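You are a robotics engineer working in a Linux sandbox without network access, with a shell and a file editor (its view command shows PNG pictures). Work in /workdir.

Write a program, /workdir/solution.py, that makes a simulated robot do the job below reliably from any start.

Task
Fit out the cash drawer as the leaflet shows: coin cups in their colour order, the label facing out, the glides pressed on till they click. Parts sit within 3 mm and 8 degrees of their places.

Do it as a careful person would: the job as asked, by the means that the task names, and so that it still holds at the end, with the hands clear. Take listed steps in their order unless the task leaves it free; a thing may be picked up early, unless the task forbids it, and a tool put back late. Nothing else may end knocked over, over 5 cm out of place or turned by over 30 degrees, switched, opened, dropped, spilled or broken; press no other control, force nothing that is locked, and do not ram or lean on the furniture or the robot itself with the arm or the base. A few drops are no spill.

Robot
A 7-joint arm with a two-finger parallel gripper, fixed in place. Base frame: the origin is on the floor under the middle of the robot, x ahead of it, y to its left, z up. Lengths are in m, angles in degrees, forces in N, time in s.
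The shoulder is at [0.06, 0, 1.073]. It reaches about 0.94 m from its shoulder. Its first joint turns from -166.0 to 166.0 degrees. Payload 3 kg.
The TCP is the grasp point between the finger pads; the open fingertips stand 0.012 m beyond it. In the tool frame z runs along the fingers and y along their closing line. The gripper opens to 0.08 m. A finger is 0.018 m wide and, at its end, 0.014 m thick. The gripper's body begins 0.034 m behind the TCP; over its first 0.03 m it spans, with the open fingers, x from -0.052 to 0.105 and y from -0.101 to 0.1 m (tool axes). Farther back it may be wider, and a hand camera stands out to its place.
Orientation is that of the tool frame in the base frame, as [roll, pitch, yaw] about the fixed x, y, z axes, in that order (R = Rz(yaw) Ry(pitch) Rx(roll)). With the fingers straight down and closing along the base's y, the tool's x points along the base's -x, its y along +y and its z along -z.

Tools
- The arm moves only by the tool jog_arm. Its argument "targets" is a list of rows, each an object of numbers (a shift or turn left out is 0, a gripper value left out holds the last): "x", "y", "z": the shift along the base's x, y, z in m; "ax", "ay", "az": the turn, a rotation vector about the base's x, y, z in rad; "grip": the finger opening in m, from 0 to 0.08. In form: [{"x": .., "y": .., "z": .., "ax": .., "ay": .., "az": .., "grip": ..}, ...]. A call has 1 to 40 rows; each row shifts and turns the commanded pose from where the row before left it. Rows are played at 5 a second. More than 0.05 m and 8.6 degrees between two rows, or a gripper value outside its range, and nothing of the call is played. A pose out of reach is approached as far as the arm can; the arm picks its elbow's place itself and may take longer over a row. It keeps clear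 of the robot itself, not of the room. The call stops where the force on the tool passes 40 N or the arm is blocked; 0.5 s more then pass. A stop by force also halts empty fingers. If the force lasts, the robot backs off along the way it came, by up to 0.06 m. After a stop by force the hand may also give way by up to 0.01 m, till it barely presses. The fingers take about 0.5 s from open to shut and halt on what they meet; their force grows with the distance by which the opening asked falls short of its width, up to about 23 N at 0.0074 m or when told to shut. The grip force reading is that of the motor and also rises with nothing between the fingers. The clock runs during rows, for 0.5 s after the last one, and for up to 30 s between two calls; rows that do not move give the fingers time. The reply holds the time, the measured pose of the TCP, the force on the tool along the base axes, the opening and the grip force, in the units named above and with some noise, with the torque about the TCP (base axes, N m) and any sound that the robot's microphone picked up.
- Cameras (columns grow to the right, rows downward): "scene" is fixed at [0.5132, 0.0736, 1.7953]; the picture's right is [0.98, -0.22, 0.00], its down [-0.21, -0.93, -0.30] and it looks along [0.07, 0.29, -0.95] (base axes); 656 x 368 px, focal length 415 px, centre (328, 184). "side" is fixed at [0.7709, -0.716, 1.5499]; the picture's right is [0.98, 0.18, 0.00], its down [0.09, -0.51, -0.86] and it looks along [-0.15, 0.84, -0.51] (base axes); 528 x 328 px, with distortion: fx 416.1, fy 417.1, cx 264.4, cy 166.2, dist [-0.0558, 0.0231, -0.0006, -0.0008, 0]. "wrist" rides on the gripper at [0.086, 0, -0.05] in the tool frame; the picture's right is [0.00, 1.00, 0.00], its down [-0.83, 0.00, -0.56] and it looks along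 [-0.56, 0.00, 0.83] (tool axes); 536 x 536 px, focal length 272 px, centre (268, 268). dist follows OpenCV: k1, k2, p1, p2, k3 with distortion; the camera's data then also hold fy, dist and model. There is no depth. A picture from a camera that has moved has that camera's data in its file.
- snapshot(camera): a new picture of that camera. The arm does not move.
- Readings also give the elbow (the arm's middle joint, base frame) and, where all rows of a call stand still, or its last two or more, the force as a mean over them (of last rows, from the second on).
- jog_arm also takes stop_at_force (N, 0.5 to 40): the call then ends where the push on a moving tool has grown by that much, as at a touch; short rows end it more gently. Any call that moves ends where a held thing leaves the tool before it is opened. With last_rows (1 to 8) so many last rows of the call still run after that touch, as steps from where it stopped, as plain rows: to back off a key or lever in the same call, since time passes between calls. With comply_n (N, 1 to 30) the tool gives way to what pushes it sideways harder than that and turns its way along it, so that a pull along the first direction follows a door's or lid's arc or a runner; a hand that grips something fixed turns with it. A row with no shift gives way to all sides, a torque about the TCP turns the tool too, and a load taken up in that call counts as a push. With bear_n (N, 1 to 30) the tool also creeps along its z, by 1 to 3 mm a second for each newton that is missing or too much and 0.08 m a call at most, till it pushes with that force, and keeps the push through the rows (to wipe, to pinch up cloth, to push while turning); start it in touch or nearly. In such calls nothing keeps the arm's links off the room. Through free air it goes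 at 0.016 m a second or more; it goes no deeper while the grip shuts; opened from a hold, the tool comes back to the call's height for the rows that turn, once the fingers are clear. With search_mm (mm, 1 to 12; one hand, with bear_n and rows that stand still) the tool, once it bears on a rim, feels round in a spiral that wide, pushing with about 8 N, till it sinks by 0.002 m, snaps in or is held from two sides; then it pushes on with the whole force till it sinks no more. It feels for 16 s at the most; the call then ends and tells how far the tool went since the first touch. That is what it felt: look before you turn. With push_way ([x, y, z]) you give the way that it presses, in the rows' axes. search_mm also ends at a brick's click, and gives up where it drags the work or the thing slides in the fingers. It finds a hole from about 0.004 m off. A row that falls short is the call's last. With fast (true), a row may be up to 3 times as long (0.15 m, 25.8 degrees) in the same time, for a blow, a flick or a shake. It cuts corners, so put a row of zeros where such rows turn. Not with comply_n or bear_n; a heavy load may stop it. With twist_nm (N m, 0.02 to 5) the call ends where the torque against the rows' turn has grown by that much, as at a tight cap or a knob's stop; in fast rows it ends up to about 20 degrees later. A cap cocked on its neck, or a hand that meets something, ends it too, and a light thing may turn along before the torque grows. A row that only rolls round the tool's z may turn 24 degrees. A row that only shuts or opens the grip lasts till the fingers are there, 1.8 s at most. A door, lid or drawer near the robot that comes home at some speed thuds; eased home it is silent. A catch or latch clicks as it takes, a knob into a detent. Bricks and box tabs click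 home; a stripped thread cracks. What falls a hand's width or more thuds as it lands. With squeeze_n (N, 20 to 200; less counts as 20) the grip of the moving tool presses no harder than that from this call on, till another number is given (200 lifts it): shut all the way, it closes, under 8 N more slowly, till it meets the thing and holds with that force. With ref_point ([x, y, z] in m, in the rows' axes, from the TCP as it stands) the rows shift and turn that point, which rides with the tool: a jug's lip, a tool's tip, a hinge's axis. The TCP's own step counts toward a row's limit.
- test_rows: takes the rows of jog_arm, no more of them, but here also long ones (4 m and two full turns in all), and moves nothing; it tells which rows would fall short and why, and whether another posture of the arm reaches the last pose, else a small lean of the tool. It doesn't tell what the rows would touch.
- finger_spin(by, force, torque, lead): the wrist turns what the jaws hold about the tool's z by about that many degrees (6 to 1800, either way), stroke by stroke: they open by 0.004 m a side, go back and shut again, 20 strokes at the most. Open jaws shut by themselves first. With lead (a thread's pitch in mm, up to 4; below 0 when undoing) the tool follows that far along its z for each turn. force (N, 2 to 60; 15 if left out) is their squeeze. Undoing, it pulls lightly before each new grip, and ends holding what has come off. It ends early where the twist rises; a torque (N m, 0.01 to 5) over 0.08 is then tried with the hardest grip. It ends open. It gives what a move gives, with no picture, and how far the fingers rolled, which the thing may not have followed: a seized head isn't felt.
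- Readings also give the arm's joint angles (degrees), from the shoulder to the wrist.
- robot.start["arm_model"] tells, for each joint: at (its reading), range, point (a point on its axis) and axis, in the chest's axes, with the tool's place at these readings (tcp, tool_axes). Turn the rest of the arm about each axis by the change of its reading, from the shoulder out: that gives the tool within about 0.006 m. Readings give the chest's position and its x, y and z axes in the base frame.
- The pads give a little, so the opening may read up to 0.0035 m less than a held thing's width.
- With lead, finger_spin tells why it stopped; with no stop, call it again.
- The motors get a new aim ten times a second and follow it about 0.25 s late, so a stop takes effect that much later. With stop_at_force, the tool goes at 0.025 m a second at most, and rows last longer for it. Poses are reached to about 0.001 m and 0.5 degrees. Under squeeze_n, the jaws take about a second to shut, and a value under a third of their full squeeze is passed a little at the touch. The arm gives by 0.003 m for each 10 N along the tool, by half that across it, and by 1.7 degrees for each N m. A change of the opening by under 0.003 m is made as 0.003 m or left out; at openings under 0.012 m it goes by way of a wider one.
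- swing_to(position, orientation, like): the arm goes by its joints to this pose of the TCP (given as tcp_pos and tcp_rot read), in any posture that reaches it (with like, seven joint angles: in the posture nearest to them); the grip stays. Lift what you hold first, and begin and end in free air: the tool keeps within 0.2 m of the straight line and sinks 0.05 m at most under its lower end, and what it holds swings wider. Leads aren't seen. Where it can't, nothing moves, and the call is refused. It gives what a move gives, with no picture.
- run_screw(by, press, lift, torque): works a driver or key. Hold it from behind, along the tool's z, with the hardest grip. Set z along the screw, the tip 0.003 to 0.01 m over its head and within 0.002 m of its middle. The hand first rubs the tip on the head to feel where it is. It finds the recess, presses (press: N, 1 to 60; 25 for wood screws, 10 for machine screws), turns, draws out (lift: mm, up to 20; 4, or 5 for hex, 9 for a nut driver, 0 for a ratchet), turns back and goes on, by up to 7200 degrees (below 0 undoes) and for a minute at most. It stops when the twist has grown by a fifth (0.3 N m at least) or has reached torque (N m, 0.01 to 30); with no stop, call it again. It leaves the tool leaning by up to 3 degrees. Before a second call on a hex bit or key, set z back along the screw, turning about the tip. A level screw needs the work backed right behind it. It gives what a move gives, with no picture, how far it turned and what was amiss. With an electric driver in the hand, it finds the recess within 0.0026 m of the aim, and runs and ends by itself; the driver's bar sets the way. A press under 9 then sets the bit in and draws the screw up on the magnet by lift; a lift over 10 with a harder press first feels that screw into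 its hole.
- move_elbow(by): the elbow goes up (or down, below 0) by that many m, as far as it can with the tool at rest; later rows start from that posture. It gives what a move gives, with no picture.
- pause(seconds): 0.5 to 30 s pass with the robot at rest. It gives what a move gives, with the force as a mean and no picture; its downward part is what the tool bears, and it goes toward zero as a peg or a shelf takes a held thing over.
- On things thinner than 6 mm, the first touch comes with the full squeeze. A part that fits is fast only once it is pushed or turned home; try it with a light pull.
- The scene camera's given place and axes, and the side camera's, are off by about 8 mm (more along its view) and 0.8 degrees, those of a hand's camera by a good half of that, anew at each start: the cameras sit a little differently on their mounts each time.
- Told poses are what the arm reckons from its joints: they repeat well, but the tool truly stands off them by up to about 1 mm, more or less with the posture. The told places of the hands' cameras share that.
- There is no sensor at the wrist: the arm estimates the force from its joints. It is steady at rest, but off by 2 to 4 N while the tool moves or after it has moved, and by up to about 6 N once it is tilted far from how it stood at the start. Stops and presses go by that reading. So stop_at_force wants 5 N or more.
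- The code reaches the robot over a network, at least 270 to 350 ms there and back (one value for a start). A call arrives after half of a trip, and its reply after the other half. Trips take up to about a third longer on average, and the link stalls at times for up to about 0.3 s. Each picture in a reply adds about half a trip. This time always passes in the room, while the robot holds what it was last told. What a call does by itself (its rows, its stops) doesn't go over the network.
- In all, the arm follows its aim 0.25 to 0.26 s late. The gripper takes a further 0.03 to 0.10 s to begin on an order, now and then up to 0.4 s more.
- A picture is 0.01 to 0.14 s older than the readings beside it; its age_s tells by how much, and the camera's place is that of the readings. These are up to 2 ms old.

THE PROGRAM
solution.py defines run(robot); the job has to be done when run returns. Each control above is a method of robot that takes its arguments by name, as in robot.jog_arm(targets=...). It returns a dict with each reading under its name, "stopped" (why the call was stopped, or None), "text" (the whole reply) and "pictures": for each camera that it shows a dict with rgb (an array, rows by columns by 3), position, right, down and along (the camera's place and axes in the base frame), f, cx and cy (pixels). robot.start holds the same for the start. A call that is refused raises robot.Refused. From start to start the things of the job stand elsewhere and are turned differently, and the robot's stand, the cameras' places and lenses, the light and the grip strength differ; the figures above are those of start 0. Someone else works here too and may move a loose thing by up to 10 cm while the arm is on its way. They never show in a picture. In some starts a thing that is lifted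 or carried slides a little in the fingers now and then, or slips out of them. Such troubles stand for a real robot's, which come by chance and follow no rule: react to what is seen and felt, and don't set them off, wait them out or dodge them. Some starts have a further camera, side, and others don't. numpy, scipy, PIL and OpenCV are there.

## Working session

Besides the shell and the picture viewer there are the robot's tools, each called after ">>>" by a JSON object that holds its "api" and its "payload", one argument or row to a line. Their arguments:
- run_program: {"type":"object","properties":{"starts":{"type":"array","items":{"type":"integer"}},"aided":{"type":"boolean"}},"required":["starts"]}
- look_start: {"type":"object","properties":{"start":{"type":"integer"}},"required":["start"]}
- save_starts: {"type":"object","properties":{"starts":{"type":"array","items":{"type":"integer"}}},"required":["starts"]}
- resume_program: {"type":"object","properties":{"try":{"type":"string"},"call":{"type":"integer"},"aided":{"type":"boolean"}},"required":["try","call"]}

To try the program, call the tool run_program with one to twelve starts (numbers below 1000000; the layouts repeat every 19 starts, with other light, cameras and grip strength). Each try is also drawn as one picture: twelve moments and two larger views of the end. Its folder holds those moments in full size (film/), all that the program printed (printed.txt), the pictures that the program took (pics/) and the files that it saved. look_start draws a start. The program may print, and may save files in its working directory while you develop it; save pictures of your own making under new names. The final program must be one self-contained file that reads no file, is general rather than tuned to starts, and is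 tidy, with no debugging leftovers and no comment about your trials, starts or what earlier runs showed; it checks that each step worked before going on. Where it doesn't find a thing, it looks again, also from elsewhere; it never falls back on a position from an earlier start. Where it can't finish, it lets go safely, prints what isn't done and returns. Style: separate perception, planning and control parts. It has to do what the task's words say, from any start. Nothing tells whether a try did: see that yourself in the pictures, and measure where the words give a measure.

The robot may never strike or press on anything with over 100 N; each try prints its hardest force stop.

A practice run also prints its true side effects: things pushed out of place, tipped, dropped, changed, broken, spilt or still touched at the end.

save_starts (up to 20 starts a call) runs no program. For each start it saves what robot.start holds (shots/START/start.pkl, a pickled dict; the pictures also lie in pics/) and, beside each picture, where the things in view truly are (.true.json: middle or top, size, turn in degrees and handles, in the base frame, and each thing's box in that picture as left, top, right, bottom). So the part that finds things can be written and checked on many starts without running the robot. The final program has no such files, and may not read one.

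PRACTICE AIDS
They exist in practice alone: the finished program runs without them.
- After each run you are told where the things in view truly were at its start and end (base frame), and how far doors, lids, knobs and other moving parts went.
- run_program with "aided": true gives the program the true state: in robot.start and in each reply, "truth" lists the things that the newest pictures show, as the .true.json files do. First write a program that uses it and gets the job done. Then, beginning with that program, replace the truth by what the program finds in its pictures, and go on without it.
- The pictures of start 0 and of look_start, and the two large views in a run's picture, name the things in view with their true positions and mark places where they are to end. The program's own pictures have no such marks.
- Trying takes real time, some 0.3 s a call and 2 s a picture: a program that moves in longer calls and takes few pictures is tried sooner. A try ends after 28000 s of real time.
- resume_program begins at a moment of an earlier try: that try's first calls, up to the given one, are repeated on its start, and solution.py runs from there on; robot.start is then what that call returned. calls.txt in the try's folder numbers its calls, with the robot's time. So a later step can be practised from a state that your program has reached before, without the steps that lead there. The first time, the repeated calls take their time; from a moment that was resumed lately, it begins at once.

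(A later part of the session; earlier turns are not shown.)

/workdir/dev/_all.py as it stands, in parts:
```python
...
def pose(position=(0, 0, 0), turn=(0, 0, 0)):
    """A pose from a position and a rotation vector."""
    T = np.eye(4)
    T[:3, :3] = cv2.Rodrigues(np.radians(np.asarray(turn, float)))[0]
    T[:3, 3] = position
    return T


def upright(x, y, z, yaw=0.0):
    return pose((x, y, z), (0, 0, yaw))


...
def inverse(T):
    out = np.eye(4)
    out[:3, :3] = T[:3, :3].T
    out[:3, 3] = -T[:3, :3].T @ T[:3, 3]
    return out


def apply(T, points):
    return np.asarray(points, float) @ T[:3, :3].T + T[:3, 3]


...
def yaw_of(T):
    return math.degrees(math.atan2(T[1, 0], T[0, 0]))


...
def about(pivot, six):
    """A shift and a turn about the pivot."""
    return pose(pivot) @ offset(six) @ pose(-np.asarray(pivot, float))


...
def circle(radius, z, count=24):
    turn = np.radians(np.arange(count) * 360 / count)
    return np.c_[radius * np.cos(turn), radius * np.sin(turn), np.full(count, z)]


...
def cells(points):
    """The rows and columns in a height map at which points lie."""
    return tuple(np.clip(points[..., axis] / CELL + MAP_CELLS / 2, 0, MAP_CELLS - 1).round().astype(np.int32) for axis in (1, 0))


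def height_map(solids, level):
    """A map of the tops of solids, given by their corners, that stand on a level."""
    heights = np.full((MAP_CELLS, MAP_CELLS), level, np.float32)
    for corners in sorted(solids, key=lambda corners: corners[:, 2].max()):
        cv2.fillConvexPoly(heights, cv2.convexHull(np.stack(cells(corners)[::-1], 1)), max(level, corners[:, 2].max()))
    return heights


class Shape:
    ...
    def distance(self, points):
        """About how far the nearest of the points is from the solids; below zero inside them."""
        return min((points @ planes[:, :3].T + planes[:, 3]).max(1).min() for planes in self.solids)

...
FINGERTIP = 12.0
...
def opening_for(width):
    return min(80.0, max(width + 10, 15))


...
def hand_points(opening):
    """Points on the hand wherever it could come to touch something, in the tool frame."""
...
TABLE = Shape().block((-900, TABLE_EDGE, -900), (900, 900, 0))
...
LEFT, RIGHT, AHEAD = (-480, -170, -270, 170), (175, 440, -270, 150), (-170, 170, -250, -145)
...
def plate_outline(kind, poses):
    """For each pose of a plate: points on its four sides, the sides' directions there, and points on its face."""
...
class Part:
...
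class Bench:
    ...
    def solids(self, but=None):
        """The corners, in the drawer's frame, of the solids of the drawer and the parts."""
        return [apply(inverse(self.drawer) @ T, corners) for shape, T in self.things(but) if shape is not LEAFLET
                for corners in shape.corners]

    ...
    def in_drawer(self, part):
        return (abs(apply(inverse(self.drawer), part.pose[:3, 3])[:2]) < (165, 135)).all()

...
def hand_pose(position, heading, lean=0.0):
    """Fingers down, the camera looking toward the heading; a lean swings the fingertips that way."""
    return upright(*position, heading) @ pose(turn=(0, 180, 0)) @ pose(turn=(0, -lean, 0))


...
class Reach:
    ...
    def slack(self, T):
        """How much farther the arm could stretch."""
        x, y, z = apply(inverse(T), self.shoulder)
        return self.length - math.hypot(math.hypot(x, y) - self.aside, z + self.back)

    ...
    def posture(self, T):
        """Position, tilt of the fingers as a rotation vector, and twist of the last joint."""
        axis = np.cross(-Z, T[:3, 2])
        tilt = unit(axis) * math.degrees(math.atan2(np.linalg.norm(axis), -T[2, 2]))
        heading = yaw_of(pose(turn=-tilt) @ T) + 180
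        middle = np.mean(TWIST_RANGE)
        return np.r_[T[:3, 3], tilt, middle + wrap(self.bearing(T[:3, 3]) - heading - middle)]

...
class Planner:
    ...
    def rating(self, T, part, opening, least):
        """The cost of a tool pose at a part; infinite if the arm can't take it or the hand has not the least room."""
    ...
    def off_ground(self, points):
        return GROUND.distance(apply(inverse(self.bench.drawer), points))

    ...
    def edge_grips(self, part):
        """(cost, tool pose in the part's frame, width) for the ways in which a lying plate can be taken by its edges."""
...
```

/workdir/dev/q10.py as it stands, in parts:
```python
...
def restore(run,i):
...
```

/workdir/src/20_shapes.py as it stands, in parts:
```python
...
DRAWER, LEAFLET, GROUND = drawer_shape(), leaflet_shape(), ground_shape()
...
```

```bash
cd /workdir && cat src/50_bench.py src/48_plates.py src/70_arm.py
```

```text
# ----------------------------------------------------------------------------
# Perception: the parts on the bench and in the hand
# ----------------------------------------------------------------------------

@dataclasses.dataclass(eq=False)
class Part:
    kind: Kind
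    pose: np.ndarray
    colour: str = None
    handled: bool = False
    fitted: bool = False
    astray: bool = False       # a plate that was found out of its slot
    home: np.ndarray = None    # where it can be put back

    @property
    def fallen(self):
        return self.astray or tilt_of(self.pose) > 3 + 3 * self.kind.sag

    @property
    def stance(self):
        """The pose that a grip on it refers to."""
        return self.pose if self.fallen else levelled(self.pose, self.kind.grip)


class Bench:
    """What is known of the drawer, the parts and the hand camera."""

    def __init__(self, picture):
        self.lens = inverse(picture.tool) @ picture.told
        self.mount, self.white = np.eye(4), np.ones(3)
        self.drawer = None
        self.parts = []
        self.misses = []
        self.blocked = []
        self.mirages = []
        self.upset = set()

    def things(self, but=None):
        return [(DRAWER, self.drawer), (LEAFLET, self.drawer)] + [(p.kind.shape, p.pose) for p in self.parts if p is not but]

    def solids(self, but=None):
        """The corners, in the drawer's frame, of the solids of the drawer and the parts."""
        return [apply(inverse(self.drawer) @ T, corners) for shape, T in self.things(but) if shape is not LEAFLET
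                for corners in shape.corners]

    def spare(self, kind, colour=None):
        return [p for p in self.parts if p.kind is kind and not p.fitted and colour in (None, p.colour)]

    def missing(self, kind):
        return len(kind.places) - sum(p.kind is kind for p in self.parts)

    def in_drawer(self, part):
        return (abs(apply(inverse(self.drawer), part.pose[:3, 3])[:2]) < (165, 135)).all()

    def doubt(self, part):
        """Forgets a part, and notes that it gave trouble where it seemed to be."""
        if part.handled:
            self.upset.add(part.kind)
        self.misses.append(part)
        self.parts.remove(part)

    def troubles(self, part):
        return sum(p.kind is part.kind and p.fallen == part.fallen and np.linalg.norm((p.pose - part.pose)[:3, 3]) < 8
                   for p in self.misses)

    def balance(self, picture):
        """Takes the drawer's grey as white."""
        grey = np.median(surface_colours([picture], self.drawer, grid(span(60, 10), [-111], [RIM])), 0)
        self.white = grey / grey.mean()

    def search(self, kind, pictures, region):
        """Adds the standing parts of a kind that are in a region of the drawer's frame and not known yet."""
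        yaws = np.arange(0, 180 if kind.is_plate else kind.period or 1, 1.0 if kind.is_long else 4.0)
        prior = (3, 3, 3, kind.sag / 3, 0, 4 * bool(kind.period))
        apart, others, found = (200, 10) if kind.is_long else (14, 14), self.things(), []
        for evidence, T in sweep(pictures, kind.shape, self.drawer, region, kind.levels, yaws, 2.0, 1.3,
                                 self.missing(kind) + 4, others, apart):
            if evidence < (0.09 if kind.paints else 0.11) * len(pictures):
                break
            starts = [T @ about(kind.grip, (*aside, kind.sag, 0, 0)) for aside in (0 * X, *circle(3, 0, 4))]
            T, fit = max((settle(pictures, kind.shape, start, prior, others, pivot=kind.grip) for start in starts),
                         key=lambda settled: settled[1].merit)
            part = Part(kind, self.squared(kind, T, pictures))
            if self.troubles(part) < 3:
                found.append((fit.support + 0.3 * evidence - 0.05 * self.troubles(part), part, fit))
        for _, part, fit in sorted(found, key=lambda candidate: -candidate[0]):
            if self.missing(kind) and self.believable(part, pictures, fit):
                self.parts.append(part)

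    def forget_moved(self, pictures):
        """Forgets the loose parts that the pictures should show and don't."""
        for part in [p for p in self.parts if not p.fitted and p.kind.is_loose]:
            others = self.things(part)
            if all(picture.shows(apply(part.pose, part.kind.corners), others).mean() > 0.7 for picture in pictures):
                _, fit = settle(pictures, part.kind.shape, part.pose, (1, 1, 0.5, 0, 0, 1), others)
                if not self.believable(part, pictures, fit, part):
                    self.parts.remove(part)

    def paint_maps(self, pictures, paint):
        alike = {"brass": ("brass", "yellow"), "white": ("white", None)}.get(paint, ("brass", paint))
        known = [(LEAFLET, self.drawer)] + [(p.kind.shape, p.pose) for p in self.parts if p.colour in alike]
        return [paint_map(picture, paint, self.white, known) for picture in pictures]

    def traces(self, kind, pictures, region):
        """(colour, point) wherever a region shows a colour that a missing part of the kind has; new ones first."""
        def letdowns(trace):
            return sum(other is kind and np.linalg.norm(point - trace[1]) < 20 for other, point in self.mirages)

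        paints = [paint for paint in kind.paints if kind is not CUP or all(p.colour != paint for p in self.parts)]
        found = [(paint, point) for paint in paints
                 for point in traces(pictures, self.paint_maps(pictures, paint), self.drawer, region, self.things())]
        return [trace for trace in sorted(found, key=letdowns) if letdowns(trace) < 3][:4]

    def identify(self, kind, pictures, paint, trace):
        """Adds the part of a kind that lies at a trace; tells whether there is one."""
        maps, (x, y, _) = self.paint_maps(pictures, paint), apply(inverse(self.drawer), trace)
        seeds = traces(pictures, maps, self.drawer, (x - 50, x + 50, y - 50, y + 50), self.things())
        for seed in sorted(seeds, key=lambda point: np.linalg.norm(point - trace))[:1]:
            T, fit = find_lying(pictures, maps, kind, seed, self.things())
            part = Part(kind, T, paint)
            if not part.fallen:
                part.pose = self.grounded(kind, T)
            clear = fit.support > 0.75 and fit.count > 75 or kind is WEIGHT and fit.support > 0.67 and fit.count > 280
            if clear and self.rests(part) and self.believable(part, pictures, fit):
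                self.parts.append(part)
                return True
        self.mirages.append((kind, trace))
        return False

    def search_plates(self, kind, pairs):
        """Adds a plate of a kind that lies anyhow and is new in these pairs of pictures; tells whether there is one."""
        pictures, others = [pair[0] for pair in pairs], [*self.things(), (GROUND, self.drawer)]
        ground = cv2.erode(height_map([*self.solids(), *GROUND.corners], 0), np.ones((3, 3)))

        def in_the_open(points):
            local = apply(inverse(self.drawer), points)
            return (local[..., 2] > ground[cells(local)] - 4) & (local[..., 1] < 135 + 200 * (abs(local[..., 0]) > 220))

        edges = straight_edges(pairs, self.drawer[2, 3], 12 + 0.15 * kind.size[0], kind.size[0] + 6)
        tried, found = [], []
        for score, T in sorted((lay_on_edge(kind, *edge, in_the_open) for edge in edges), key=lambda guess: -guess[0]):
            middle = apply(T, kind.middle)
            if len(tried) < 15 and score > 0 and all(np.linalg.norm(middle - other) > 3 for other in tried):
                tried.append(middle)
                part = Part(kind, settle(pictures, kind.sheet, T, (2, 2, 2, 3, 1, 1), others, pivot=kind.middle)[0], astray=True)
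                if self.lies_free(part):
                    found.append((plate_merit(pairs, kind, part.pose, others, self.white) - 0.03 * self.troubles(part), part))
        merit, part = max(found, key=lambda candidate: candidate[0], default=(0, None))
        if merit > 0.15:
            part.pose = right_way_round(pictures, kind, part.pose, (self.drawer @ kind.places[0])[:3, 0], others)
            part.home = [other.home for other in self.misses if other.kind is kind and other.home is not None][-1]
            self.parts.append(part)
        return merit > 0.15

    def lies_free(self, part):
        """Whether a plate rests on something, and neither cuts through a thing nor is one with a known plate."""
        face = plate_outline(part.kind, part.pose[None])[2][0]
        room = [min(shape.distance(apply(inverse(T), [point])) for shape, T in self.things()) for point in face]
        return np.median(room) > 2.5 and min(room) > -2 and self.rests(part)

    def rests(self, part):
        """Whether a part has something under it."""
        points = apply(part.pose, part.kind.samples)
        return points[:, 2].min() < self.drawer[2, 3] + max(LOOSE) + 4 or any(
            shape.distance(apply(inverse(T), points - 2 * Z)) < 2 for shape, T in self.things() if shape is not LEAFLET)

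    def grounded(self, kind, T):
        """Stands a part on a known level if it is near one."""
        rise = min((self.drawer[2, 3] + level - T[2, 3] for level in kind.levels), key=abs)
        return shifted(T, rise * Z) if abs(rise) < 2.5 and not kind.sag else T

    def squared(self, kind, T, pictures):
        """Tells a part's front from its back, and finds a divider's ends."""
        T, about_face = self.grounded(kind, T), upright(0, 0, 0, 180)
        if kind.is_plate and abs(wrap(yaw_of(T) - yaw_of(self.drawer @ kind.places[0]))) > 90:
            T = T @ about_face
        if kind is LABEL and print_on(pictures, T @ about_face) > max(0.06, 2 * print_on(pictures, T)):
            T = T @ about_face
        if kind is LOCK:
            T = self.barrel_first(pictures, T, self.things())
        if kind.is_long:
            poses = np.array([T @ pose(along * X) for along in span(30, 0.5)])
            T = poses[sum(Sighting(p, kind.shape, T, self.things()).scores(poses, 0.8) for p in pictures).argmax()]
        return T

    def barrel_first(self, pictures, T, others):
        """A lock's pose, turned about if its barrel shows on the other side."""
        turned = T @ upright(0, 0, 0, 180)
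        as_thought, behind = (barrel_tint(pictures, way, others, self.white) for way in (T, turned))
        return turned if behind < as_thought - 0.08 else T

    def believable(self, part, pictures, fit, known=None):
        """Whether a fit shows a part of that kind where nothing else is; notes its colour."""
        kind, others = part.kind, self.things(known)
        middle = apply(part.pose, [kind.middle])
        if fit.support < (0.68 if kind is GLIDE and kind in self.upset else 0.55) or fit.count < 20:
            return False
        if any(shape.distance(apply(inverse(T), middle)) < 3 for shape, T in others[known is not None:]):
            return False
        if kind is GLIDE and (bore_is_on_top(pictures, part.pose, others) or not all(
                outshines_ground(picture, middle[0]) for picture in pictures if picture.shows(middle, others)[0])):
            return False
        colour = paint_of(pictures, kind, part.pose, others, self.white) if kind.paints else None
        if known and fit.support > 0.75:
            colour = colour or known.colour
        if kind.paints and (colour is None or part.colour not in (None, colour)):
            return False
        part.colour = colour
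        return True

    def refit(self, part, picture):
        """Measures a part again from near; tells whether it is still there."""
        kind, others = part.kind, self.things(part)
        loose = kind.is_loose
        prior = (*[2.0 if loose else 0.7] * 2, 0.4, kind.sag / 3, 0, (2.0 if loose else 0.5) * bool(kind.period))
        guesses = [part.pose]
        if loose:
            yaws = span(24, 3) if kind.period else [0]
            guesses += [T for _, T in sweep([picture], kind.shape, part.pose, (-24, 24, -24, 24), [0], yaws, 1.5, 2.0, 2, others)]
        T, fit = max((settle([picture], kind.shape, T, prior, others, (6, 4, 2.5, 2), kind.grip) for T in guesses),
                     key=lambda found: found[1].merit)
        if not self.believable(dataclasses.replace(part, pose=T), [picture], fit, part):
            return False
        if kind.is_plate:
            poses = np.array([T @ pose(along * X) for along in span(5, 0.1)])
            scores = Sighting(picture, plate_ends(*kind.size[::2]), T, others).scores(poses, 0.8)
            T = poses[scores.argmax()]
        part.pose = self.barrel_first([picture], T, others) if kind is LOCK else T
        return True

    def in_hand(self, part, picture, held):
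        """The part's pose in the tool frame, from what it was before; it may have slid down and turned since."""
        kind = part.kind
        marks = plate_corners(*kind.size[::2]) if kind.is_plate else kind.shape
        turns = span(30, 1.5) if kind is WEIGHT else np.zeros(1)
        overlap = FINGERTIP - apply(held, kind.size[2] * Z)[2]
        most = 0.0
        for slide in np.arange(-1, max(overlap, 1), 0.5):
            T = shifted(picture.tool @ held, -slide * Z)
            poses = np.array([T @ upright(0, 0, 0, turn) for turn in turns])
            scores = Sighting(picture, marks, T).scores(poses, 1.0) + 0.04 * (slide <= 1) + 0.04 * (abs(turns) < 2)
            if scores.max() > most:
                most, guess = scores.max(), inverse(picture.tool) @ poses[scores.argmax()] if slide > 1.5 else held

        def placement(x):
            return [picture.tool @ offset(x) @ guess]

        prior = (0.1, 0.15, 0.1) if kind.is_plate else (0.6, 0.15, 1.0)
        fit = fit_edges([(picture, kind.shape, ())], placement, (*prior, *kind.sway), reaches=(6, 4, 2.5, 2))
        return offset(fit.x) @ guess if fit.support > 0.4 else held

    def drawer_in(self, picture):
        """The drawer's pose as this very picture shows it, which cancels the arm's and the camera's errors."""
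        T, fit = sight_drawer(picture, self.drawer, VIEW_ERROR, self.things()[2:])
        if fit.support < 0.7 and self.track_drawer(picture, fit.support + 0.2):
            T, fit = sight_drawer(picture, self.drawer, VIEW_ERROR, self.things()[2:])
        return T if fit.support > 0.4 else self.drawer

    def track_drawer(self, picture, least):
        """Tells whether the drawer has been pushed aside, and if so, follows it with what stands in it."""
        others = self.things()[2:]
        for _, T in sweep([picture], DRAWER, self.drawer, (-20, 20, -20, 20), [0], span(6, 1), 2, 2.0, 3, others):
            T, fit = settle([picture], DRAWER, T, (3, 3, 0, 0, 0, 1), others)
            if fit.support > max(least, 0.6) and fit.count > 100:
                for part in filter(self.in_drawer, self.parts):
                    part.pose = T @ inverse(self.drawer) @ part.pose
                self.drawer = T
                return True
        return False
# ----------------------------------------------------------------------------
# Perception: fallen plates, by the straight edges that are new in a picture
#
# A pair is a picture and an earlier one from the same viewpoint.
# ----------------------------------------------------------------------------

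def new_edges(pair, points, runs):
    """From 0 to 1: how much more clearly than before edges pass through points in these directions."""
    def contrast(picture):
        pixels = picture.project(points)
        normals = unit((picture.project(points + 0.1 * runs) - pixels)[..., ::-1] * (1, -1))
        return picture.contrast(pixels, normals, 0, 1.3), picture.inside(pixels)

    (now, inside), (before, _) = map(contrast, pair)
    return np.maximum(now - before, 0) * inside


def straight_edges(pairs, table, shortest, longest):
    """The ends of new straight edges over the table, none too steep, each with the pairs that show it best."""
    heights, edges = table + grid(*[np.arange(0, 100, 2)] * 2)[..., None], []
    for pair in pairs:
        for segment in cv2.createLineSegmentDetector().detect(pair[0].rgb[..., 0].copy())[0].reshape(-1, 2, 2):
            ends = pair[0].on_level(segment, heights)
            lengths, runs = np.linalg.norm(ends[:, 1] - ends[:, 0], axis=1), unit(ends[:, 1] - ends[:, 0])
            keep = (lengths > shortest) & (lengths < longest) & (abs(runs[:, 2]) < 0.5)
            points, runs = np.linspace(ends[keep, 0], ends[keep, 1], 10, axis=1), runs[keep, None]
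            if keep.any() and np.linalg.norm(segment[1] - segment[0]) > 0.7 * shortest and new_edges(pair, points[:1], runs[:1]).mean() > 0.2:
                scores = np.array([new_edges(other, points, runs).mean(1) for other in pairs])
                best = scores.sum(0).argmax()
                if np.sort(scores[:, best])[-2] > 0.15:
                    edges.append((*ends[keep][best], [pairs[i] for i in np.argsort(-scores[:, best])[:4]]))
    return edges


def plate_outline(kind, poses):
    """For each pose of a plate: points on its four sides, the sides' directions there, and points on its face."""
    length, _, height = kind.size
    along, turns = span(0.45, 0.1), np.swapaxes(poses[:, :3, :3], 1, 2)
    sides = np.vstack([grid([0], (-0.5, 0.5), along)[:, (2, 0, 1)], grid((-0.5, 0.5), [0], along)])
    face = grid(along, [0], span(0.4, 0.4))
    sides, face = ((kind.middle + points * (length, 0, height)) @ turns + poses[:, None, :3, 3] for points in (sides, face))
    return sides, np.repeat([X, Z], 2 * len(along), 0) @ turns, face


def lay_on_edge(kind, a, b, pairs, in_the_open):
    """How well a plate shows that has the edge from a to b in one of its long sides, and its likeliest pose."""
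    along, slides = unit(b - a), span((kind.size[0] - np.linalg.norm(b - a)) / 2 + 4, 2)
    frame, aside = pose((a + b) / 2), unit(np.cross(Z, along))
    frame[:3, :3] = np.c_[along, aside, np.cross(along, aside)]
    poses = np.array([[frame @ pose(turn=(roll, 0, 0))] * len(slides) for roll in range(0, 360, 4)])
    poses[..., :3, 3] += slides[:, None] * along
    poses = poses.reshape(-1, 4, 4)
    points, runs, _ = plate_outline(kind, poses)
    keep, scores = in_the_open(points).all(1), np.zeros(len(poses))
    if keep.any():
        scores[keep] = np.sqrt(sum(new_edges(pair, points[keep], runs[keep]) for pair in pairs).reshape(keep.sum(), 4, -1).mean(2)).mean(1)
    return scores.max(), poses[scores.argmax()]


def plate_merit(pairs, kind, T, others, white):
    """From 0 to 1: how clearly a plate's four sides are new edges, with grey between them."""
    (points,), (runs,), (face,) = plate_outline(kind, T[None])
    facing = [pair for pair in pairs if abs(unit(pair[0].eye - face.mean(0)) @ T[:3, 1]) > 0.2] or pairs
    shown = np.reshape([pair[0].shows(points, others) for pair in facing], (len(facing), 4, -1))
    edges = shown * np.reshape([new_edges(pair, points, runs) for pair in facing], shown.shape)
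    colours = surface_colours([pair[0] for pair in facing], np.eye(4), face, others) / white
    grey = painted(colours, "grey").mean() if len(colours) > 20 else 0
    return grey * np.sqrt((edges.sum((0, 2)) + 0.2) / (shown.sum((0, 2)) + 4)).mean() ** 2


def right_way_round(pictures, kind, T, ahead, others):
    """Of the four poses with this outline the one that the plate's marks suit; else with its x ahead and its top up."""
    def merit(U):
        seen = [Sighting(picture, kind.marks, U, others) for picture in pictures]
        marked = sum((view.scores(U[None], 0.7)[0] - 0.15) * len(view.points) / len(kind.marks.points) for view in seen)
        return marked + 0.04 * U[:3, 0] @ ahead + 0.04 * U[2, 2]

    return max((T @ about(kind.middle, (0, 0, 0, *turn)) for turn in (0 * X, *180 * np.eye(3))), key=merit)
# ----------------------------------------------------------------------------
# Control: the arm
# ----------------------------------------------------------------------------

class Arm:
    """Moves the tool and keeps the newest readings."""

    def __init__(self, robot):
        self.robot, self.clicks = robot, 0
        self._read(robot.start)
        self.seat = apply(inverse(self.tool), 1000 * np.array(robot.start["pictures"]["wrist"]["position"]))

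    def _read(self, reply):
        self.tool = pose(1000 * np.array(reply["tcp_pos"]))
        self.tool[:3, :3] = Rotation.from_euler("xyz", reply["tcp_rot"], degrees=True).as_matrix()
        self.opening = 1000 * reply["opening"]
        self.force = np.array(reply.get("mean force", reply["force"]))
        self.joints = reply["joint angles"]
        self.stopped = reply["stopped"]
        self.fell_short = "out of reach" in reply["text"]
        self.clicks += "heard:" in reply["text"] and any(sound in reply["text"].split("heard:")[1] for sound in ("snap", "click"))

    def _rows(self, poses):
        ways = [change(a, b) for a, b in zip([self.tool] + poses, poses)]
        return [dict(zip(("x", "y", "z", "ax", "ay", "az"), map(float, np.r_[way[:3] / 1000, np.radians(way[3:])]))) for way in ways]

    def follow(self, poses, **options):
        """Goes through the poses, one a row; tells whether it came to the end."""
        rows = self._rows(poses)
        for first in range(0, len(rows), 40):
            self._read(self.robot.jog_arm(targets=rows[first:first + 40], **options))
            if self.stopped or self.fell_short:
                return False
        return True

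    def could_follow(self, poses):
        return "fall short" not in self.robot.test_rows(targets=self._rows(poses[::-1 - len(poses) // 41][::-1]))["text"]

    def move(self, goal, length, **options):
        return self.follow(steps(self.tool, goal, length), **options)

    def steer(self, goal, length, **options):
        """Like move, but leaves the smallest errors alone, since the joints stick and then jump."""
        way, axes = change(self.tool, goal), np.array([unit(goal[:2, 3]), unit(goal[1::-1, 3] * (-1, 1))])
        aside = axes @ way[:2]
        way[:2] = aside * np.select([abs(aside) < 0.25, abs(aside) < 1.5], [0, 0.65], 1) @ axes
        way[3:] *= abs(way[3:]) > 0.3
        return self.move(moved(self.tool, way), length, **options)

    def grip(self, opening):
        if abs(opening - self.opening) > 1 or self.stopped:
            self._read(self.robot.jog_arm(targets=[{"grip": opening / 1000}]))

    def feel(self, width, force):
        """Bears down and feels round for a hole."""
        self._read(self.robot.jog_arm(targets=[{"z": 0.0}] * 5, bear_n=force, search_mm=width, push_way=[0, 0, -1]))

    def rest(self, seconds=0.5):
        self._read(self.robot.pause(seconds=seconds))

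    def raise_elbow(self, swing):
        """Brings the elbow back up if it has swung out by more than this."""
        if abs(self.joints[2]) > swing:
            self._read(self.robot.move_elbow(by=0.15))

    def picture(self, camera="wrist"):
        """A new picture; the hand camera's place is reckoned from the tool's, so that the two agree."""
        self.rest()
        data = self.robot.snapshot(camera=camera)["pictures"][camera]
        if camera != "wrist":
            return Picture(data)
        return Picture({**data, "position": apply(self.tool, self.seat) / 1000}, self.tool, self.opening)
```

```bash
cd /workdir && cat src/25_kinds.py; cat dev/q37.py; cat dev/q10.py; cat dev/x_plates.py; cat dev/x_inject.py
```

```text
@dataclasses.dataclass(eq=False)
class Kind:
    """A kind of part: how it looks, where the kit keeps it, how it is held and how it is fitted."""

    name: str
    shape: Shape
    store: tuple         # the side of the drawer on which its board lies: x0, x1, y0, y1
    levels: tuple        # the heights at which its foot may stand
    period: float        # the turn after which it is the same again; 0 if it is round
    places: list         # its places in the drawer
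    grip: tuple          # the point by which it is held
    headings: tuple      # the ways that the hand may face there
    width: float         # its width between the fingers
    tips: float          # the fingertips stay above this height on it
    sway: tuple          # how far it may be turned in the hand, about the tool's axes
    mouth: float         # the height of its foot at which it enters its place
    play: float          # how well it has to be lined up there
    entered: float       # the height of its foot below which it may be let go
    push: float = 0.0    # the force with which it is pressed home; 0 if it just stands there
    crown: tuple = ()    # the point at which it is pressed
    paints: tuple = ()   # the colours that its main body may have
    sag: float = 0.0     # how far it leans about its x on its board
    leeway: float = 0.0  # how much higher it may be gripped where there is little room
    lowest: float = 0.0  # the height of its foot at which the fingers come down on the drawer
    lead: tuple = ()     # a way in, corner first and along the walls: x, y, height of its foot, turn about y
    pinches: tuple = ()  # how it can be gripped after a fall: point, closing directions, width
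    marks: Shape = None  # what tells which way round a plate lies

    def sheet(self):
        return sheet_shape(*self.size[::2])

    @property
    def corners(self):
        return np.vstack(self.shape.corners)

    def samples(self):
        """Its corners, and points between them."""
        return np.vstack([np.linspace(a, a[np.linalg.norm(a[:, None] - a, axis=2).argmax(1)], 8).reshape(-1, 3)
                          for a in self.shape.corners])

    @property
    def size(self):
        return np.ptp(self.corners, axis=0)

    @property
    def middle(self):
        """The middle of its main body."""
        return (self.shape.corners[0].min(0) + self.shape.corners[0].max(0)) / 2

    @property
    def is_plate(self):
        return self.size[1] < 3

    @property
    def is_long(self):
        return self.size[0] > 150

    @property
    def slide(self):
        """How far it may slide down in the fingers and yet be held."""
        return 18 if self.is_long else 8

    @property
    def is_loose(self):
        return len(self.levels) > 1


LEFT, RIGHT, AHEAD = (-480, -170, -270, 170), (175, 440, -270, 150), (-170, 170, -250, -145)
IN_SLOT, LOOSE, ALL_ROUND = (5,), (0, 6, 12, 18), tuple(range(0, 360, 10))
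SLOT_DEPTH = 13.0
ACROSS = circle(1, 0)[:12]

LONG_DIVIDER = Kind(
    "long divider", divider_shape(142, CROSS_GUIDES), LEFT, IN_SLOT, 180, [upright(0, LONG_GUIDE, FLOOR)],
    grip=(0, 0, 28), headings=(0, 180), width=2, tips=16, sway=(0.15, 0.3, 0.1),
    mouth=RIM, play=0.5, entered=17, push=10, crown=(36, 0, 44), leeway=12,
    marks=plate_marks(284, 44, grid(CROSS_GUIDES, (-1.4, 1.4)).sum(1), (-1, 1), 24, 40))
CROSS_DIVIDER = Kind(
    "cross divider", divider_shape(99), LEFT, IN_SLOT, 360, [upright(x, 0, FLOOR, 90) for x in CROSS_GUIDES],
    grip=(-20, 0, 28), headings=(0,), width=2, tips=16, sway=(0.15, 0.3, 0.1),
    mouth=RIM, play=0.5, entered=17, push=10, crown=(0, 0, 44), leeway=12,
    marks=plate_marks(198, 44, (LONG_GUIDE - 1.4, LONG_GUIDE + 1.4), (-1, 1), 4, 20))
WEIGHT = Kind(
    "note weight", weight_shape(), RIGHT, LOOSE, 360, [upright(x, PIN_ROW, FLOOR) for x in CELLS],
    grip=(0, 0, 31), headings=ALL_ROUND, width=14, tips=5, sway=(0.3, 1.2, 3),
    mouth=45, play=0.5, entered=28, paints=("brass",), leeway=4,
    pinches=(*(((0, 0, z), ACROSS, 14) for z in (16, 26, 33)), *(((0, y, 1), [Z], 2) for y in (-25, -45, -65)),
             ((0, -20, 1), [X], 24.5), ((0, -45, 1), [X], 27)))
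CUP = Kind(
    "coin cup", cup_shape(), RIGHT, LOOSE, 180, [upright(x, -73.75, FLOOR) for x in CELLS],
    grip=(0, 0, 34), headings=(90, 270), width=3, tips=15, sway=(0.3, 0.7, 0.3),
    mouth=RIM, play=0.6, entered=26, paints=("red", "yellow", "green", "blue"), leeway=6,
    pinches=(*(((x, 0, 20), [Y], 44) for x in (-18, 0, 18)), *(((0, y, 20), [X], 60) for y in (-10, 10)),
             *(((x, y, 17), [Z], 33.4) for x, y in grid((-20, 20), (-12, 12))), *(((0, y, 45), [X], 3) for y in (-10, 10))))
LOCK = Kind(
    "lock", lock_shape(), AHEAD, (0, *IN_SLOT, 12, 18), 360, [upright(*POCKET, 23)],
    grip=(0, 0, 42), headings=(0, 180), width=3.6, tips=32.5, sway=(0.2, 0.7, 0.2),
    mouth=RIM, play=0.3, entered=40, push=20, crown=(0, 0, 44), paints=("brass",),
    pinches=(((0, 0, 10), [X], 30), ((0, 0, 22), [X], 30), ((0, -2.75, 20), [Y], 19.5), ((0, 0, 41), [Y], 3.6)))
LABEL = Kind(
    "label", label_shape(), AHEAD, IN_SLOT, 360, [upright(*HOLDER, 18.6)],
    grip=(0, 0, 35), headings=(0, 180), width=2, tips=20, sway=(0.2, 0.5, 0.2),
    mouth=RIM + 2.5, play=0.45, entered=35.5, push=15, crown=(0, 0, 38), lowest=RIM + 13.5 - 35,
    lead=((1.5, -0.9, 49.5, -5), (1.5, 0.5, 46.5, -5), (1.5, 0.5, 43.3, -5), (-0.8, 0.5, 43.3, -5),
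          (-0.7, 0.5, 39.5, -4), (0, 0, 36, 0)),
    marks=plate_marks(50, 38, span(16, 1), [-1], 16, 23))
PULL = Kind(
    "pull", pull_shape(), AHEAD, IN_SLOT, 360, [upright(*SOCKETS, 17.15)],
    grip=(0, -16.5, 25), headings=(90,), width=71.8, tips=14.3, sway=(0.5, 0.8, 0.15),
    mouth=37.2, play=0.4, entered=28, push=20, crown=(0, -6, 29.25), sag=2.8)
GLIDE = Kind(
    "glide", glide_shape(), LEFT, LOOSE, 0, [upright(*stud, RIM) for stud in STUDS],
    grip=(0, 0, 12), headings=ALL_ROUND, width=16, tips=1.3, sway=(0.3, 1.5, 0.01),
    mouth=61, play=0.45, entered=57.5, push=20, crown=(0, 0, 12), paints=("white",), leeway=3,
    pinches=(((0, 0, 6), ACROSS, 16), ((0, 0, 6), [Z], 12)))
KINDS = (LONG_DIVIDER, CROSS_DIVIDER, WEIGHT, CUP, LOCK, LABEL, PULL, GLIDE)
from q33 import *
for a in sys.argv[1:]:
    run,i=a.split(':'); i=int(i); R,P,b,pl=restore(run,i); n,T=R['shots'][i]['overlay'][0]; k=KIND[n]; D=inverse(b.drawer); t0=time.time()
    p=Part(k,T,astray=True,home=b.drawer@(upright(-110,-195,5) if k is LABEL else upright(-212,-52,5,90))); b.parts.append(p)
    F=pl.face_grips(p); s=f'{a} {n} {apply(D@T,k.middle).round()} {tilt_of(T):.0f}: faces {len(F)}'
    if F: s+=f' op {F[0][1]} at {F[0][2][:3,3].round()} tilt {180-tilt_of(F[0][0]):.0f}'
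    else:
        try: g,w,U=pl.laying_out(p); s+=f' EDGE w {w} at {g[:3,3].round()} tilt {180-tilt_of(T@g):.0f} to {apply(D,U[:3,3]).round()}'
        except NoRoom:
            try: U,w=pl.tug(p); s+=f' TUG {apply(D,U[:3,3]).round()} {(w@D[:3,:3].T).round()}'
            except Setback: s+=' HEMMED'
    print(s,f'{time.time()-t0:.0f}s',flush=True)
from reg import *
import time
def restore(run,i):
    R,P=load_run(run); b,_,_=survey(run); d=R['shots'][i]
    b.parts=[Part(KIND[n],T,None,fitted=f) for n,T,f in d['parts']]
    L=truths(R['shots'][max(0,i-40):i+3])
    for p in b.parts:
        if p.kind is CUP: p.colour=min([t for t in L if 'cup' in t['name']],key=lambda t:np.linalg.norm(1000*np.array(t['centre'])-p.pose[:3,3]))['name'].split()[0]
        elif p.kind.paints: p.colour=p.kind.paints[0]
    b.upset=set(KINDS)
    return R,P,b,Planner(Reach(R['start']),b)
def plan(pl,p):
    D=inverse(pl.bench.drawer); t0=time.time(); s=''
    try:
        if p.fallen:
            g,w,T=pl.righting(p); s=f'w {w} at {g[:3,3].round()} pick {180-tilt_of(p.pose@g):.0f} place {180-tilt_of(T):.0f} left {tilt_of(T@inverse(g)):.0f} at {apply(D,T[:3,3]).round()}'
        else: s='hold' if pl.hold(p,p.pose,None) else 1/0
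    except (NoRoom,ZeroDivisionError):
        try: T,w=pl.tug(p); s=f'TUG {apply(D,T[:3,3]).round()} {(w@D[:3,:3].T).round()}'
        except Setback: s='HEMMED'
    return f'{p.kind.name} {apply(D@p.pose,p.kind.middle).round()} tilt {tilt_of(p.pose):.0f}: {s} {time.time()-t0:.1f}s'
if __name__=='__main__':
  for a in sys.argv[1:]:
    run,i=a.split(':'); i=int(i); R,P,b,pl=restore(run,i); n,T=R['shots'][i]['overlay'][0]
    p=Part(KIND[n],T); b.parts.append(p); print(a,plan(pl,p),flush=True)
# with x_inject: only the plates
_KINDS=(LONG_DIVIDER,CROSS_DIVIDER,LABEL); _EARLY=0
def _runp(s):
    s.survey()
    for kind,i in [(LABEL,0),(LONG_DIVIDER,0),(CROSS_DIVIDER,0),(CROSS_DIVIDER,2)]:
        if not _DROP.get('skip'): s.fit(kind,kind.places[i],None)
Job.run=_runp
_DROP={'on':False}; _KINDS=(WEIGHT,CUP,LOCK,GLIDE); _SHARE=1.0; _EARLY=0.4
_travel0=Hand.travel
def _travel(s,goal):
    if _DROP['on'] and s.part and not s.part.fallen:
        _DROP['on']=False; rng=_DROP['rng']; arm=s.arm; kind=s.part.kind
        box=grid(*np.linspace(kind.corners.min(0),kind.corners.max(0),8).T)
        body=np.vstack([hand_points(round(arm.opening)),apply(s.held,box)+kind.slide*Z])
        P=s.planner.route(arm.tool,goal,body,s.part)[:38]
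        n=min(len(P),int(rng.integers(1,7)) if rng.random()<_EARLY else int(rng.integers(1,len(P)+1)))
        rows=arm._rows(P[:n+2]); rows[n-1]['grip']=min(80,s.width+8)/1000
        arm._read(arm.robot.jog_arm(targets=rows)); arm.rest(); arm.grip(0)
        log('  DROPPED',s.part.kind.name,_loc(P[n-1])[:3,3].round(),'row',n,'of',len(P))
        raise Setback('injected')
    return _travel0(s,goal)
Hand.travel=_travel
_fit0=Job.fit
def _fit(s,kind,place,colour):
    _DROP.setdefault('rng',np.random.default_rng(int(abs(s.bench.drawer[0,3])*100)))
    _DROP['on']=on=kind in _KINDS and _DROP['rng'].random()<_SHARE; n=_ST['robot'].n; _DROP['n']=n
    try:
        _fit0(s,kind,place,colour); log('RESULT ok',kind.name,on,_ST['robot'].n-n)
    except Setback as e:
        log('RESULT LOST',kind.name,on,e,_ST['robot'].n-n); print('LOST',kind.name,e); s.hand.withdraw()
        if s.bench.missing(kind): s.bench.parts.append(Part(kind,s.bench.drawer@upright(0,0,-500),colour,fitted=True))
        if kind.is_long: _DROP['skip']=True
Job.fit=_fit
_find0=Job.find
def _find(s,kind,colour):
    if _ST['robot'].n-_DROP['n']>330: raise Setback('capped')
    return _find0(s,kind,colour)
Job.find=_find
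```

```bash
cd /workdir && cat dev/q33.py | head -30; cat > dev/q38.py <<'EOF'
from q33 import *
run,i='033_start73',36
R,P,b,pl=restore(run,i); n,T=R['shots'][i]['overlay'][0]; k=KIND[n]; D=inverse(b.drawer)
np.set_printoptions(precision=2,suppress=True)
print(D@T)
p=Part(k,T,astray=True,home=b.drawer@(upright(-110,-195,5))); b.parts.append(p)
kind=k; length,_,height=k.size
for heading in (0,180):
  for overlap in (20,15,13,11):
    point=(0,0,max(height+FINGERTIP-overlap,kind.grip[2]))
    grip=hand_pose(point,heading,0)
    for skew in (0,-15,15,-30,30):
        U=T@about(point,(0,0,0,skew,0,0))@grip; op=14+abs(skew)//2
        pts=apply(U,hand_points(op))
        print(heading,overlap,skew,round(U[2,2],2),'table',round(TABLE.distance(apply(D,pts)),1),'gr',round(pl.off_ground(pts),1),'plate',round(k.shape.distance(apply(inverse(T),pts)),1),'rat',round(pl.rating(U,p,op,.5),1),'slack',round(pl.reach.slack(U)),'tw',round(pl.reach.posture(U)[6]),'home',round(pl.rating(p.home@grip,p,opening_for(2),.5),1))
EOF
cd dev && python q38.py
```

```text
from q10 import *
import re
def plate_cases(prefix):
    for run in sorted(r for r in os.listdir('/workdir/runs') if r.startswith(prefix)):
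        for l in open(f'/workdir/runs/{run}/log.txt'):
            m=re.match(r'\s+PLATE (.*) pics (\d+)',l) or re.match(r'CASE (.*) (\d+)',l)
            if m and 'pull' not in l: yield run,m.group(1),int(m.group(2))
if __name__=='__main__':
    ims=[]
    for a in sys.argv[1:]:
        run,i=a.split(':'); i=int(i); R,P=load_run('033_start'+run); n,T=R['shots'][i]['overlay'][0]; k=KIND[n]
        for j in (0,1): ims.append(draw(P[i+j],[(k.sheet,T)],scale=330,label=f'{run} {i+j}'))
    mont(ims,4)
[[   1.     -0.     -0.    305.47]
 [   0.     -0.01    1.   -266.2 ]
 [  -0.     -1.     -0.01    1.46]
 [   0.      0.      0.      1.  ]]
0 20 0 0.01 table -104.4 gr -6.0 plate 6.0 rat inf slack -2 tw 46 home 1.9
0 20 -15 0.27 table -139.4 gr -5.7 plate 6.0 rat inf slack -30 tw 46 home 1.9
0 20 15 -0.25 table -86.7 gr -5.9 plate 6.0 rat inf slack 35 tw 46 home 1.9
0 20 -30 0.51 table -198.9 gr -5.9 plate 5.6 rat inf slack -46 tw 46 home 1.9
0 20 30 -0.49 table -70.2 gr -5.2 plate 5.6 rat inf slack 78 tw 46 home 1.9
0 15 0 0.01 table -104.4 gr -6.0 plate 6.0 rat inf slack -2 tw 46 home 1.9
0 15 -15 0.27 table -139.4 gr -5.7 plate 6.0 rat inf slack -30 tw 46 home 1.9
0 15 15 -0.25 table -86.7 gr -5.9 plate 6.0 rat inf slack 35 tw 46 home 1.9
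0 15 -30 0.51 table -198.9 gr -5.9 plate 5.6 rat inf slack -46 tw 46 home 1.9
0 15 30 -0.49 table -70.2 gr -5.2 plate 5.6 rat inf slack 78 tw 46 home 1.9
0 13 0 0.01 table -104.5 gr -6.0 plate 6.0 rat inf slack -3 tw 46 home 1.9
0 13 -15 0.27 table -139.4 gr -5.7 plate 6.0 rat inf slack -31 tw 46 home 1.9
0 13 15 -0.25 table -86.8 gr -5.9 plate 6.0 rat inf slack 33 tw 46 home 1.9
0 13 -30 0.51 table -198.9 gr -5.9 plate 5.6 rat inf slack -48 tw 46 home 1.9
0 13 30 -0.49 table -70.2 gr -5.2 plate 5.6 rat inf slack 76 tw 46 home 1.9
0 11 0 0.01 table -104.5 gr -6.0 plate 6.0 rat inf slack -5 tw 46 home 1.9
0 11 -15 0.27 table -139.4 gr -5.8 plate 6.0 rat inf slack -33 tw 46 home 1.9
0 11 15 -0.25 table -86.8 gr -5.8 plate 6.0 rat inf slack 32 tw 46 home 1.9
0 11 -30 0.51 table -198.9 gr -5.9 plate 5.6 rat inf slack -49 tw 46 home 1.9
0 11 30 -0.49 table -70.2 gr -5.2 plate 5.6 rat inf slack 75 tw 46 home 1.9
180 20 0 0.01 table -104.4 gr -6.0 plate 6.0 rat inf slack -2 tw -134 home 1.7
180 20 -15 0.27 table -139.4 gr -5.7 plate 6.0 rat inf slack -30 tw -134 home 1.7
180 20 15 -0.25 table -86.7 gr -5.8 plate 6.0 rat inf slack 35 tw -134 home 1.7
180 20 -30 0.51 table -198.9 gr -5.9 plate 5.6 rat inf slack -46 tw -134 home 1.7
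180 20 30 -0.49 table -70.2 gr -5.2 plate 5.6 rat inf slack 78 tw -134 home 1.7
180 15 0 0.01 table -104.4 gr -6.0 plate 6.0 rat inf slack -2 tw -134 home 1.7
180 15 -15 0.27 table -139.4 gr -5.7 plate 6.0 rat inf slack -30 tw -134 home 1.7
180 15 15 -0.25 table -86.7 gr -5.8 plate 6.0 rat inf slack 35 tw -134 home 1.7
180 15 -30 0.51 table -198.9 gr -5.9 plate 5.6 rat inf slack -46 tw -134 home 1.7
180 15 30 -0.49 table -70.2 gr -5.2 plate 5.6 rat inf slack 78 tw -134 home 1.7
180 13 0 0.01 table -104.4 gr -6.0 plate 6.0 rat inf slack -3 tw -134 home 1.7
180 13 -15 0.27 table -139.4 gr -5.7 plate 6.0 rat inf slack -31 tw -134 home 1.7
180 13 15 -0.25 table -86.8 gr -5.7 plate 6.0 rat inf slack 33 tw -134 home 1.7
180 13 -30 0.51 table -198.9 gr -5.9 plate 5.6 rat inf slack -48 tw -134 home 1.7
180 13 30 -0.49 table -70.2 gr -5.2 plate 5.6 rat inf slack 76 tw -134 home 1.7
180 11 0 0.01 table -104.5 gr -6.0 plate 6.0 rat inf slack -5 tw -134 home 1.7
180 11 -15 0.27 table -139.4 gr -5.8 plate 6.0 rat inf slack -33 tw -134 home 1.7
180 11 15 -0.25 table -86.8 gr -5.7 plate 6.0 rat inf slack 32 tw -134 home 1.7
180 11 -30 0.51 table -198.9 gr -5.9 plate 5.6 rat inf slack -49 tw -134 home 1.7
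180 11 30 -0.49 table -70.2 gr -5.2 plate 5.6 rat inf slack 75 tw -134 home 1.7
```

```bash
cd /workdir/dev && python q37.py 033_start72:18 033_start73:36 033_start73:15 033_start73:21 033_start72:102; cat > q38.py <<'EOF'
from q33 import *
np.set_printoptions(precision=2,suppress=True)
for run,i in (('033_start73',15),('033_start72',102)):
    R,P,b,pl=restore(run,i); n,T=R['shots'][i]['overlay'][0]; k=KIND[n]; D=inverse(b.drawer)
    print(D@T)
    part=Part(k,T,astray=True,home=b.drawer@(upright(-110,-195,5))); b.parts.append(part)
    drawer,start=b.drawer,part.pose
    heights = height_map([*b.solids(part), *GROUND.corners], 0)
    sides = plate_outline(part.kind, (inverse(drawer) @ start)[None])[0][0]
    flat = pose(turn=(math.copysign(90, start[2, 1]), 0, 0)) @ pose(-part.kind.middle)
    print(sides.mean(0),sides[:,2].max(),[ (p.kind.name,apply(D,p.pose[:3,3]).round()) for p in b.parts if b.in_drawer(p) or p.kind.store is AHEAD])
    for way in np.vstack([circle(length, 0, 12) for length in (15, 50)]):
        levels = [heights[cells(sides + share * way)].max() for share in (0.5, 0.75, 1)]
        part.pose = drawer @ upright(*(sides.mean(0) + way)[:2], levels[-1] + 1, yaw_of(inverse(drawer) @ start)) @ flat
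        print(way.round(),np.round(levels),len(list(pl.edge_grips(part))) if max(levels)<sides[:,2].max()+3 else '-')
EOF
python q38.py; grep -n "def height_map" -A22 ../src/*.py; grep -n "GROUND\b.*=\|^TABLE\|^BOARDS" -A2 ../src/20_shapes.py
```

```text
033_start72:18 label [ 305. -247.    1.] 91: faces 40 op 21 at [-9.  0. 35.] tilt 76 3s
033_start73:36 label [ 305. -247.    1.] 91: faces 0 HEMMED 0s
033_start73:15 label [ -62. -148.    1.] 92: faces 0 HEMMED 0s
033_start73:21 label [ -71. -155.    2.] 91: faces 0 HEMMED 0s
033_start72:102 cross divider [-35.   4.   8.] 86: faces 0 HEMMED 0s
[[   0.98    0.     -0.18  -58.84]
 [   0.18   -0.03    0.98 -166.76]
 [  -0.     -1.     -0.03    1.84]
 [   0.      0.      0.      1.  ]]
[ -62.29 -148.09    1.32] 1.8434057545460312 [('lock', array([ 110., -195.,    5.])), ('pull', array([   0., -185.,    6.])), ('label', array([ -59., -167.,    2.]))]
[15.  0.  0.] [41. 41. 41.] -
[13.  7.  0.] [53. 53. 53.] -
[ 8. 13.  0.] [53. 53. 53.] -
[ 0. 15.  0.] [53. 53. 53.] -
[-7. 13.  0.] [53. 53. 53.] -
[-13.   7.   0.] [53. 53. 53.] -
[-15.   0.   0.] [41. 41. 41.] -
[-13.  -8.   0.] [41. 18. 18.] -
[ -8. -13.   0.] [18. 18. 18.] -
[ -0. -15.   0.] [18. 18. 18.] -
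[  8. -13.   0.] [36. 18. 18.] -
[13. -8.  0.] [36. 36. 36.] -
[50.  0.  0.] [36. 36. 36.] -
[43. 25.  0.] [53. 53. 53.] -
[25. 43.  0.] [53. 53. 53.] -
[ 0. 50.  0.] [53. 53. 53.] -
[-25.  43.   0.] [53. 53. 53.] -
[-43.  25.   0.] [53. 53. 53.] -
[-50.   0.   0.] [41. 41. 41.] -
[-43. -25.   0.] [18. 18. 18.] -
[-25. -43.   0.] [18. 18. 18.] -
[ -0. -50.   0.] [34. 34. 33.] -
[ 25. -43.   0.] [34. 34. 33.] -
[ 43. -25.   0.] [34. 34. 34.] -
[[  0.72  -0.05   0.69 -50.55]
 [  0.69   0.05  -0.72  19.47]
 [  0.     1.     0.07   5.94]
 [  0.     0.     0.     1.  ]]
[-35.39   3.61   7.56] 9.287655703749818 [('cross divider', array([-72.,   0.,   6.])), ('lock', array([ 110., -195.,    5.])), ('pull', array([  -0., -185.,    5.])), ('label', array([  -0.,    0., -500.])), ('long divider', array([ -0., -47.,   6.])), ('cross divider', array([-51.,  19.,   6.]))]
[15.  0.  0.] [50. 50. 50.] -
[13.  7.  0.] [50. 50. 50.] -
[ 8. 13.  0.] [50. 50. 53.] -
[ 0. 15.  0.] [50. 50. 53.] -
[-7. 13.  0.] [50. 50. 53.] -
[-13.   7.   0.] [50. 50. 50.] -
[-15.   0.   0.] [50. 50. 50.] -
[-13.  -8.   0.] [50. 50. 50.] -
[ -8. -13.   0.] [50. 50. 50.] -
[ -0. -15.   0.] [50. 50. 50.] -
[  8. -13.   0.] [50. 50. 50.] -
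[13. -8.  0.] [50. 50. 50.] -
[50.  0.  0.] [50. 50. 50.] -
[43. 25.  0.] [50. 53. 53.] -
[25. 43.  0.] [53. 53. 53.] -
[ 0. 50.  0.] [53. 53. 45.] -
[-25.  43.   0.] [53. 53. 53.] -
[-43.  25.   0.] [50. 53. 53.] -
[-50.   0.   0.] [53. 53. 53.] -
[-43. -25.   0.] [50. 53. 53.] -
[-25. -43.   0.] [53. 53. 53.] -
[ -0. -50.   0.] [53. 53. 53.] -
[ 25. -43.   0.] [53. 53. 53.] -
[ 43. -25.   0.] [50. 50. 53.] -
../src/10_geometry.py:121:def height_map(solids, level):
../src/10_geometry.py-122-    """A map of the tops of solids, given by their corners, that stand on a level."""
../src/10_geometry.py-123-    heights = np.full((MAP_CELLS, MAP_CELLS), level, np.float32)
../src/10_geometry.py-124-    for corners in sorted(solids, key=lambda corners: corners[:, 2].max()):
../src/10_geometry.py-125-        cv2.fillConvexPoly(heights, cv2.convexHull(np.stack(cells(corners)[::-1], 1)), max(level, corners[:, 2].max()))
../src/10_geometry.py-126-    return heights
../src/10_geometry.py-127-
../src/10_geometry.py-128-
../src/10_geometry.py-129-class Shape:
../src/10_geometry.py-130-    """A rigid thing as a camera sees it: edges, round flanks, and solids that hide them.
../src/10_geometry.py-131-
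../src/10_geometry.py-132-    An edge's light is 1 where its left side is the brighter one, -1 where its right side is,
../src/10_geometry.py-133-    and 0 where either may be.
../src/10_geometry.py-134-    """
../src/10_geometry.py-135-
../src/10_geometry.py-136-    def __init__(self, spacing=2.0):
../src/10_geometry.py-137-        self.spacing = spacing
../src/10_geometry.py-138-        self.points = np.zeros((0, 3))
../src/10_geometry.py-139-        self.tangents = np.zeros((0, 3))
../src/10_geometry.py-140-        self.lights = np.zeros(0)
../src/10_geometry.py-141-        self.flanks = []
../src/10_geometry.py-142-        self.bodies = []
../src/10_geometry.py-143-        self.solids = []
13:BOARDS = [((-395, -210, 0), (-195, 105, 18)), ((195, -205, 0), (400, 90, 12))]
14:TABLE_EDGE = -254.0
15-
16-
--
184:DRAWER, LEAFLET, GROUND = drawer_shape(), leaflet_shape(), ground_shape()
185:TABLE = Shape().block((-900, TABLE_EDGE, -900), (900, 900, 0))
```

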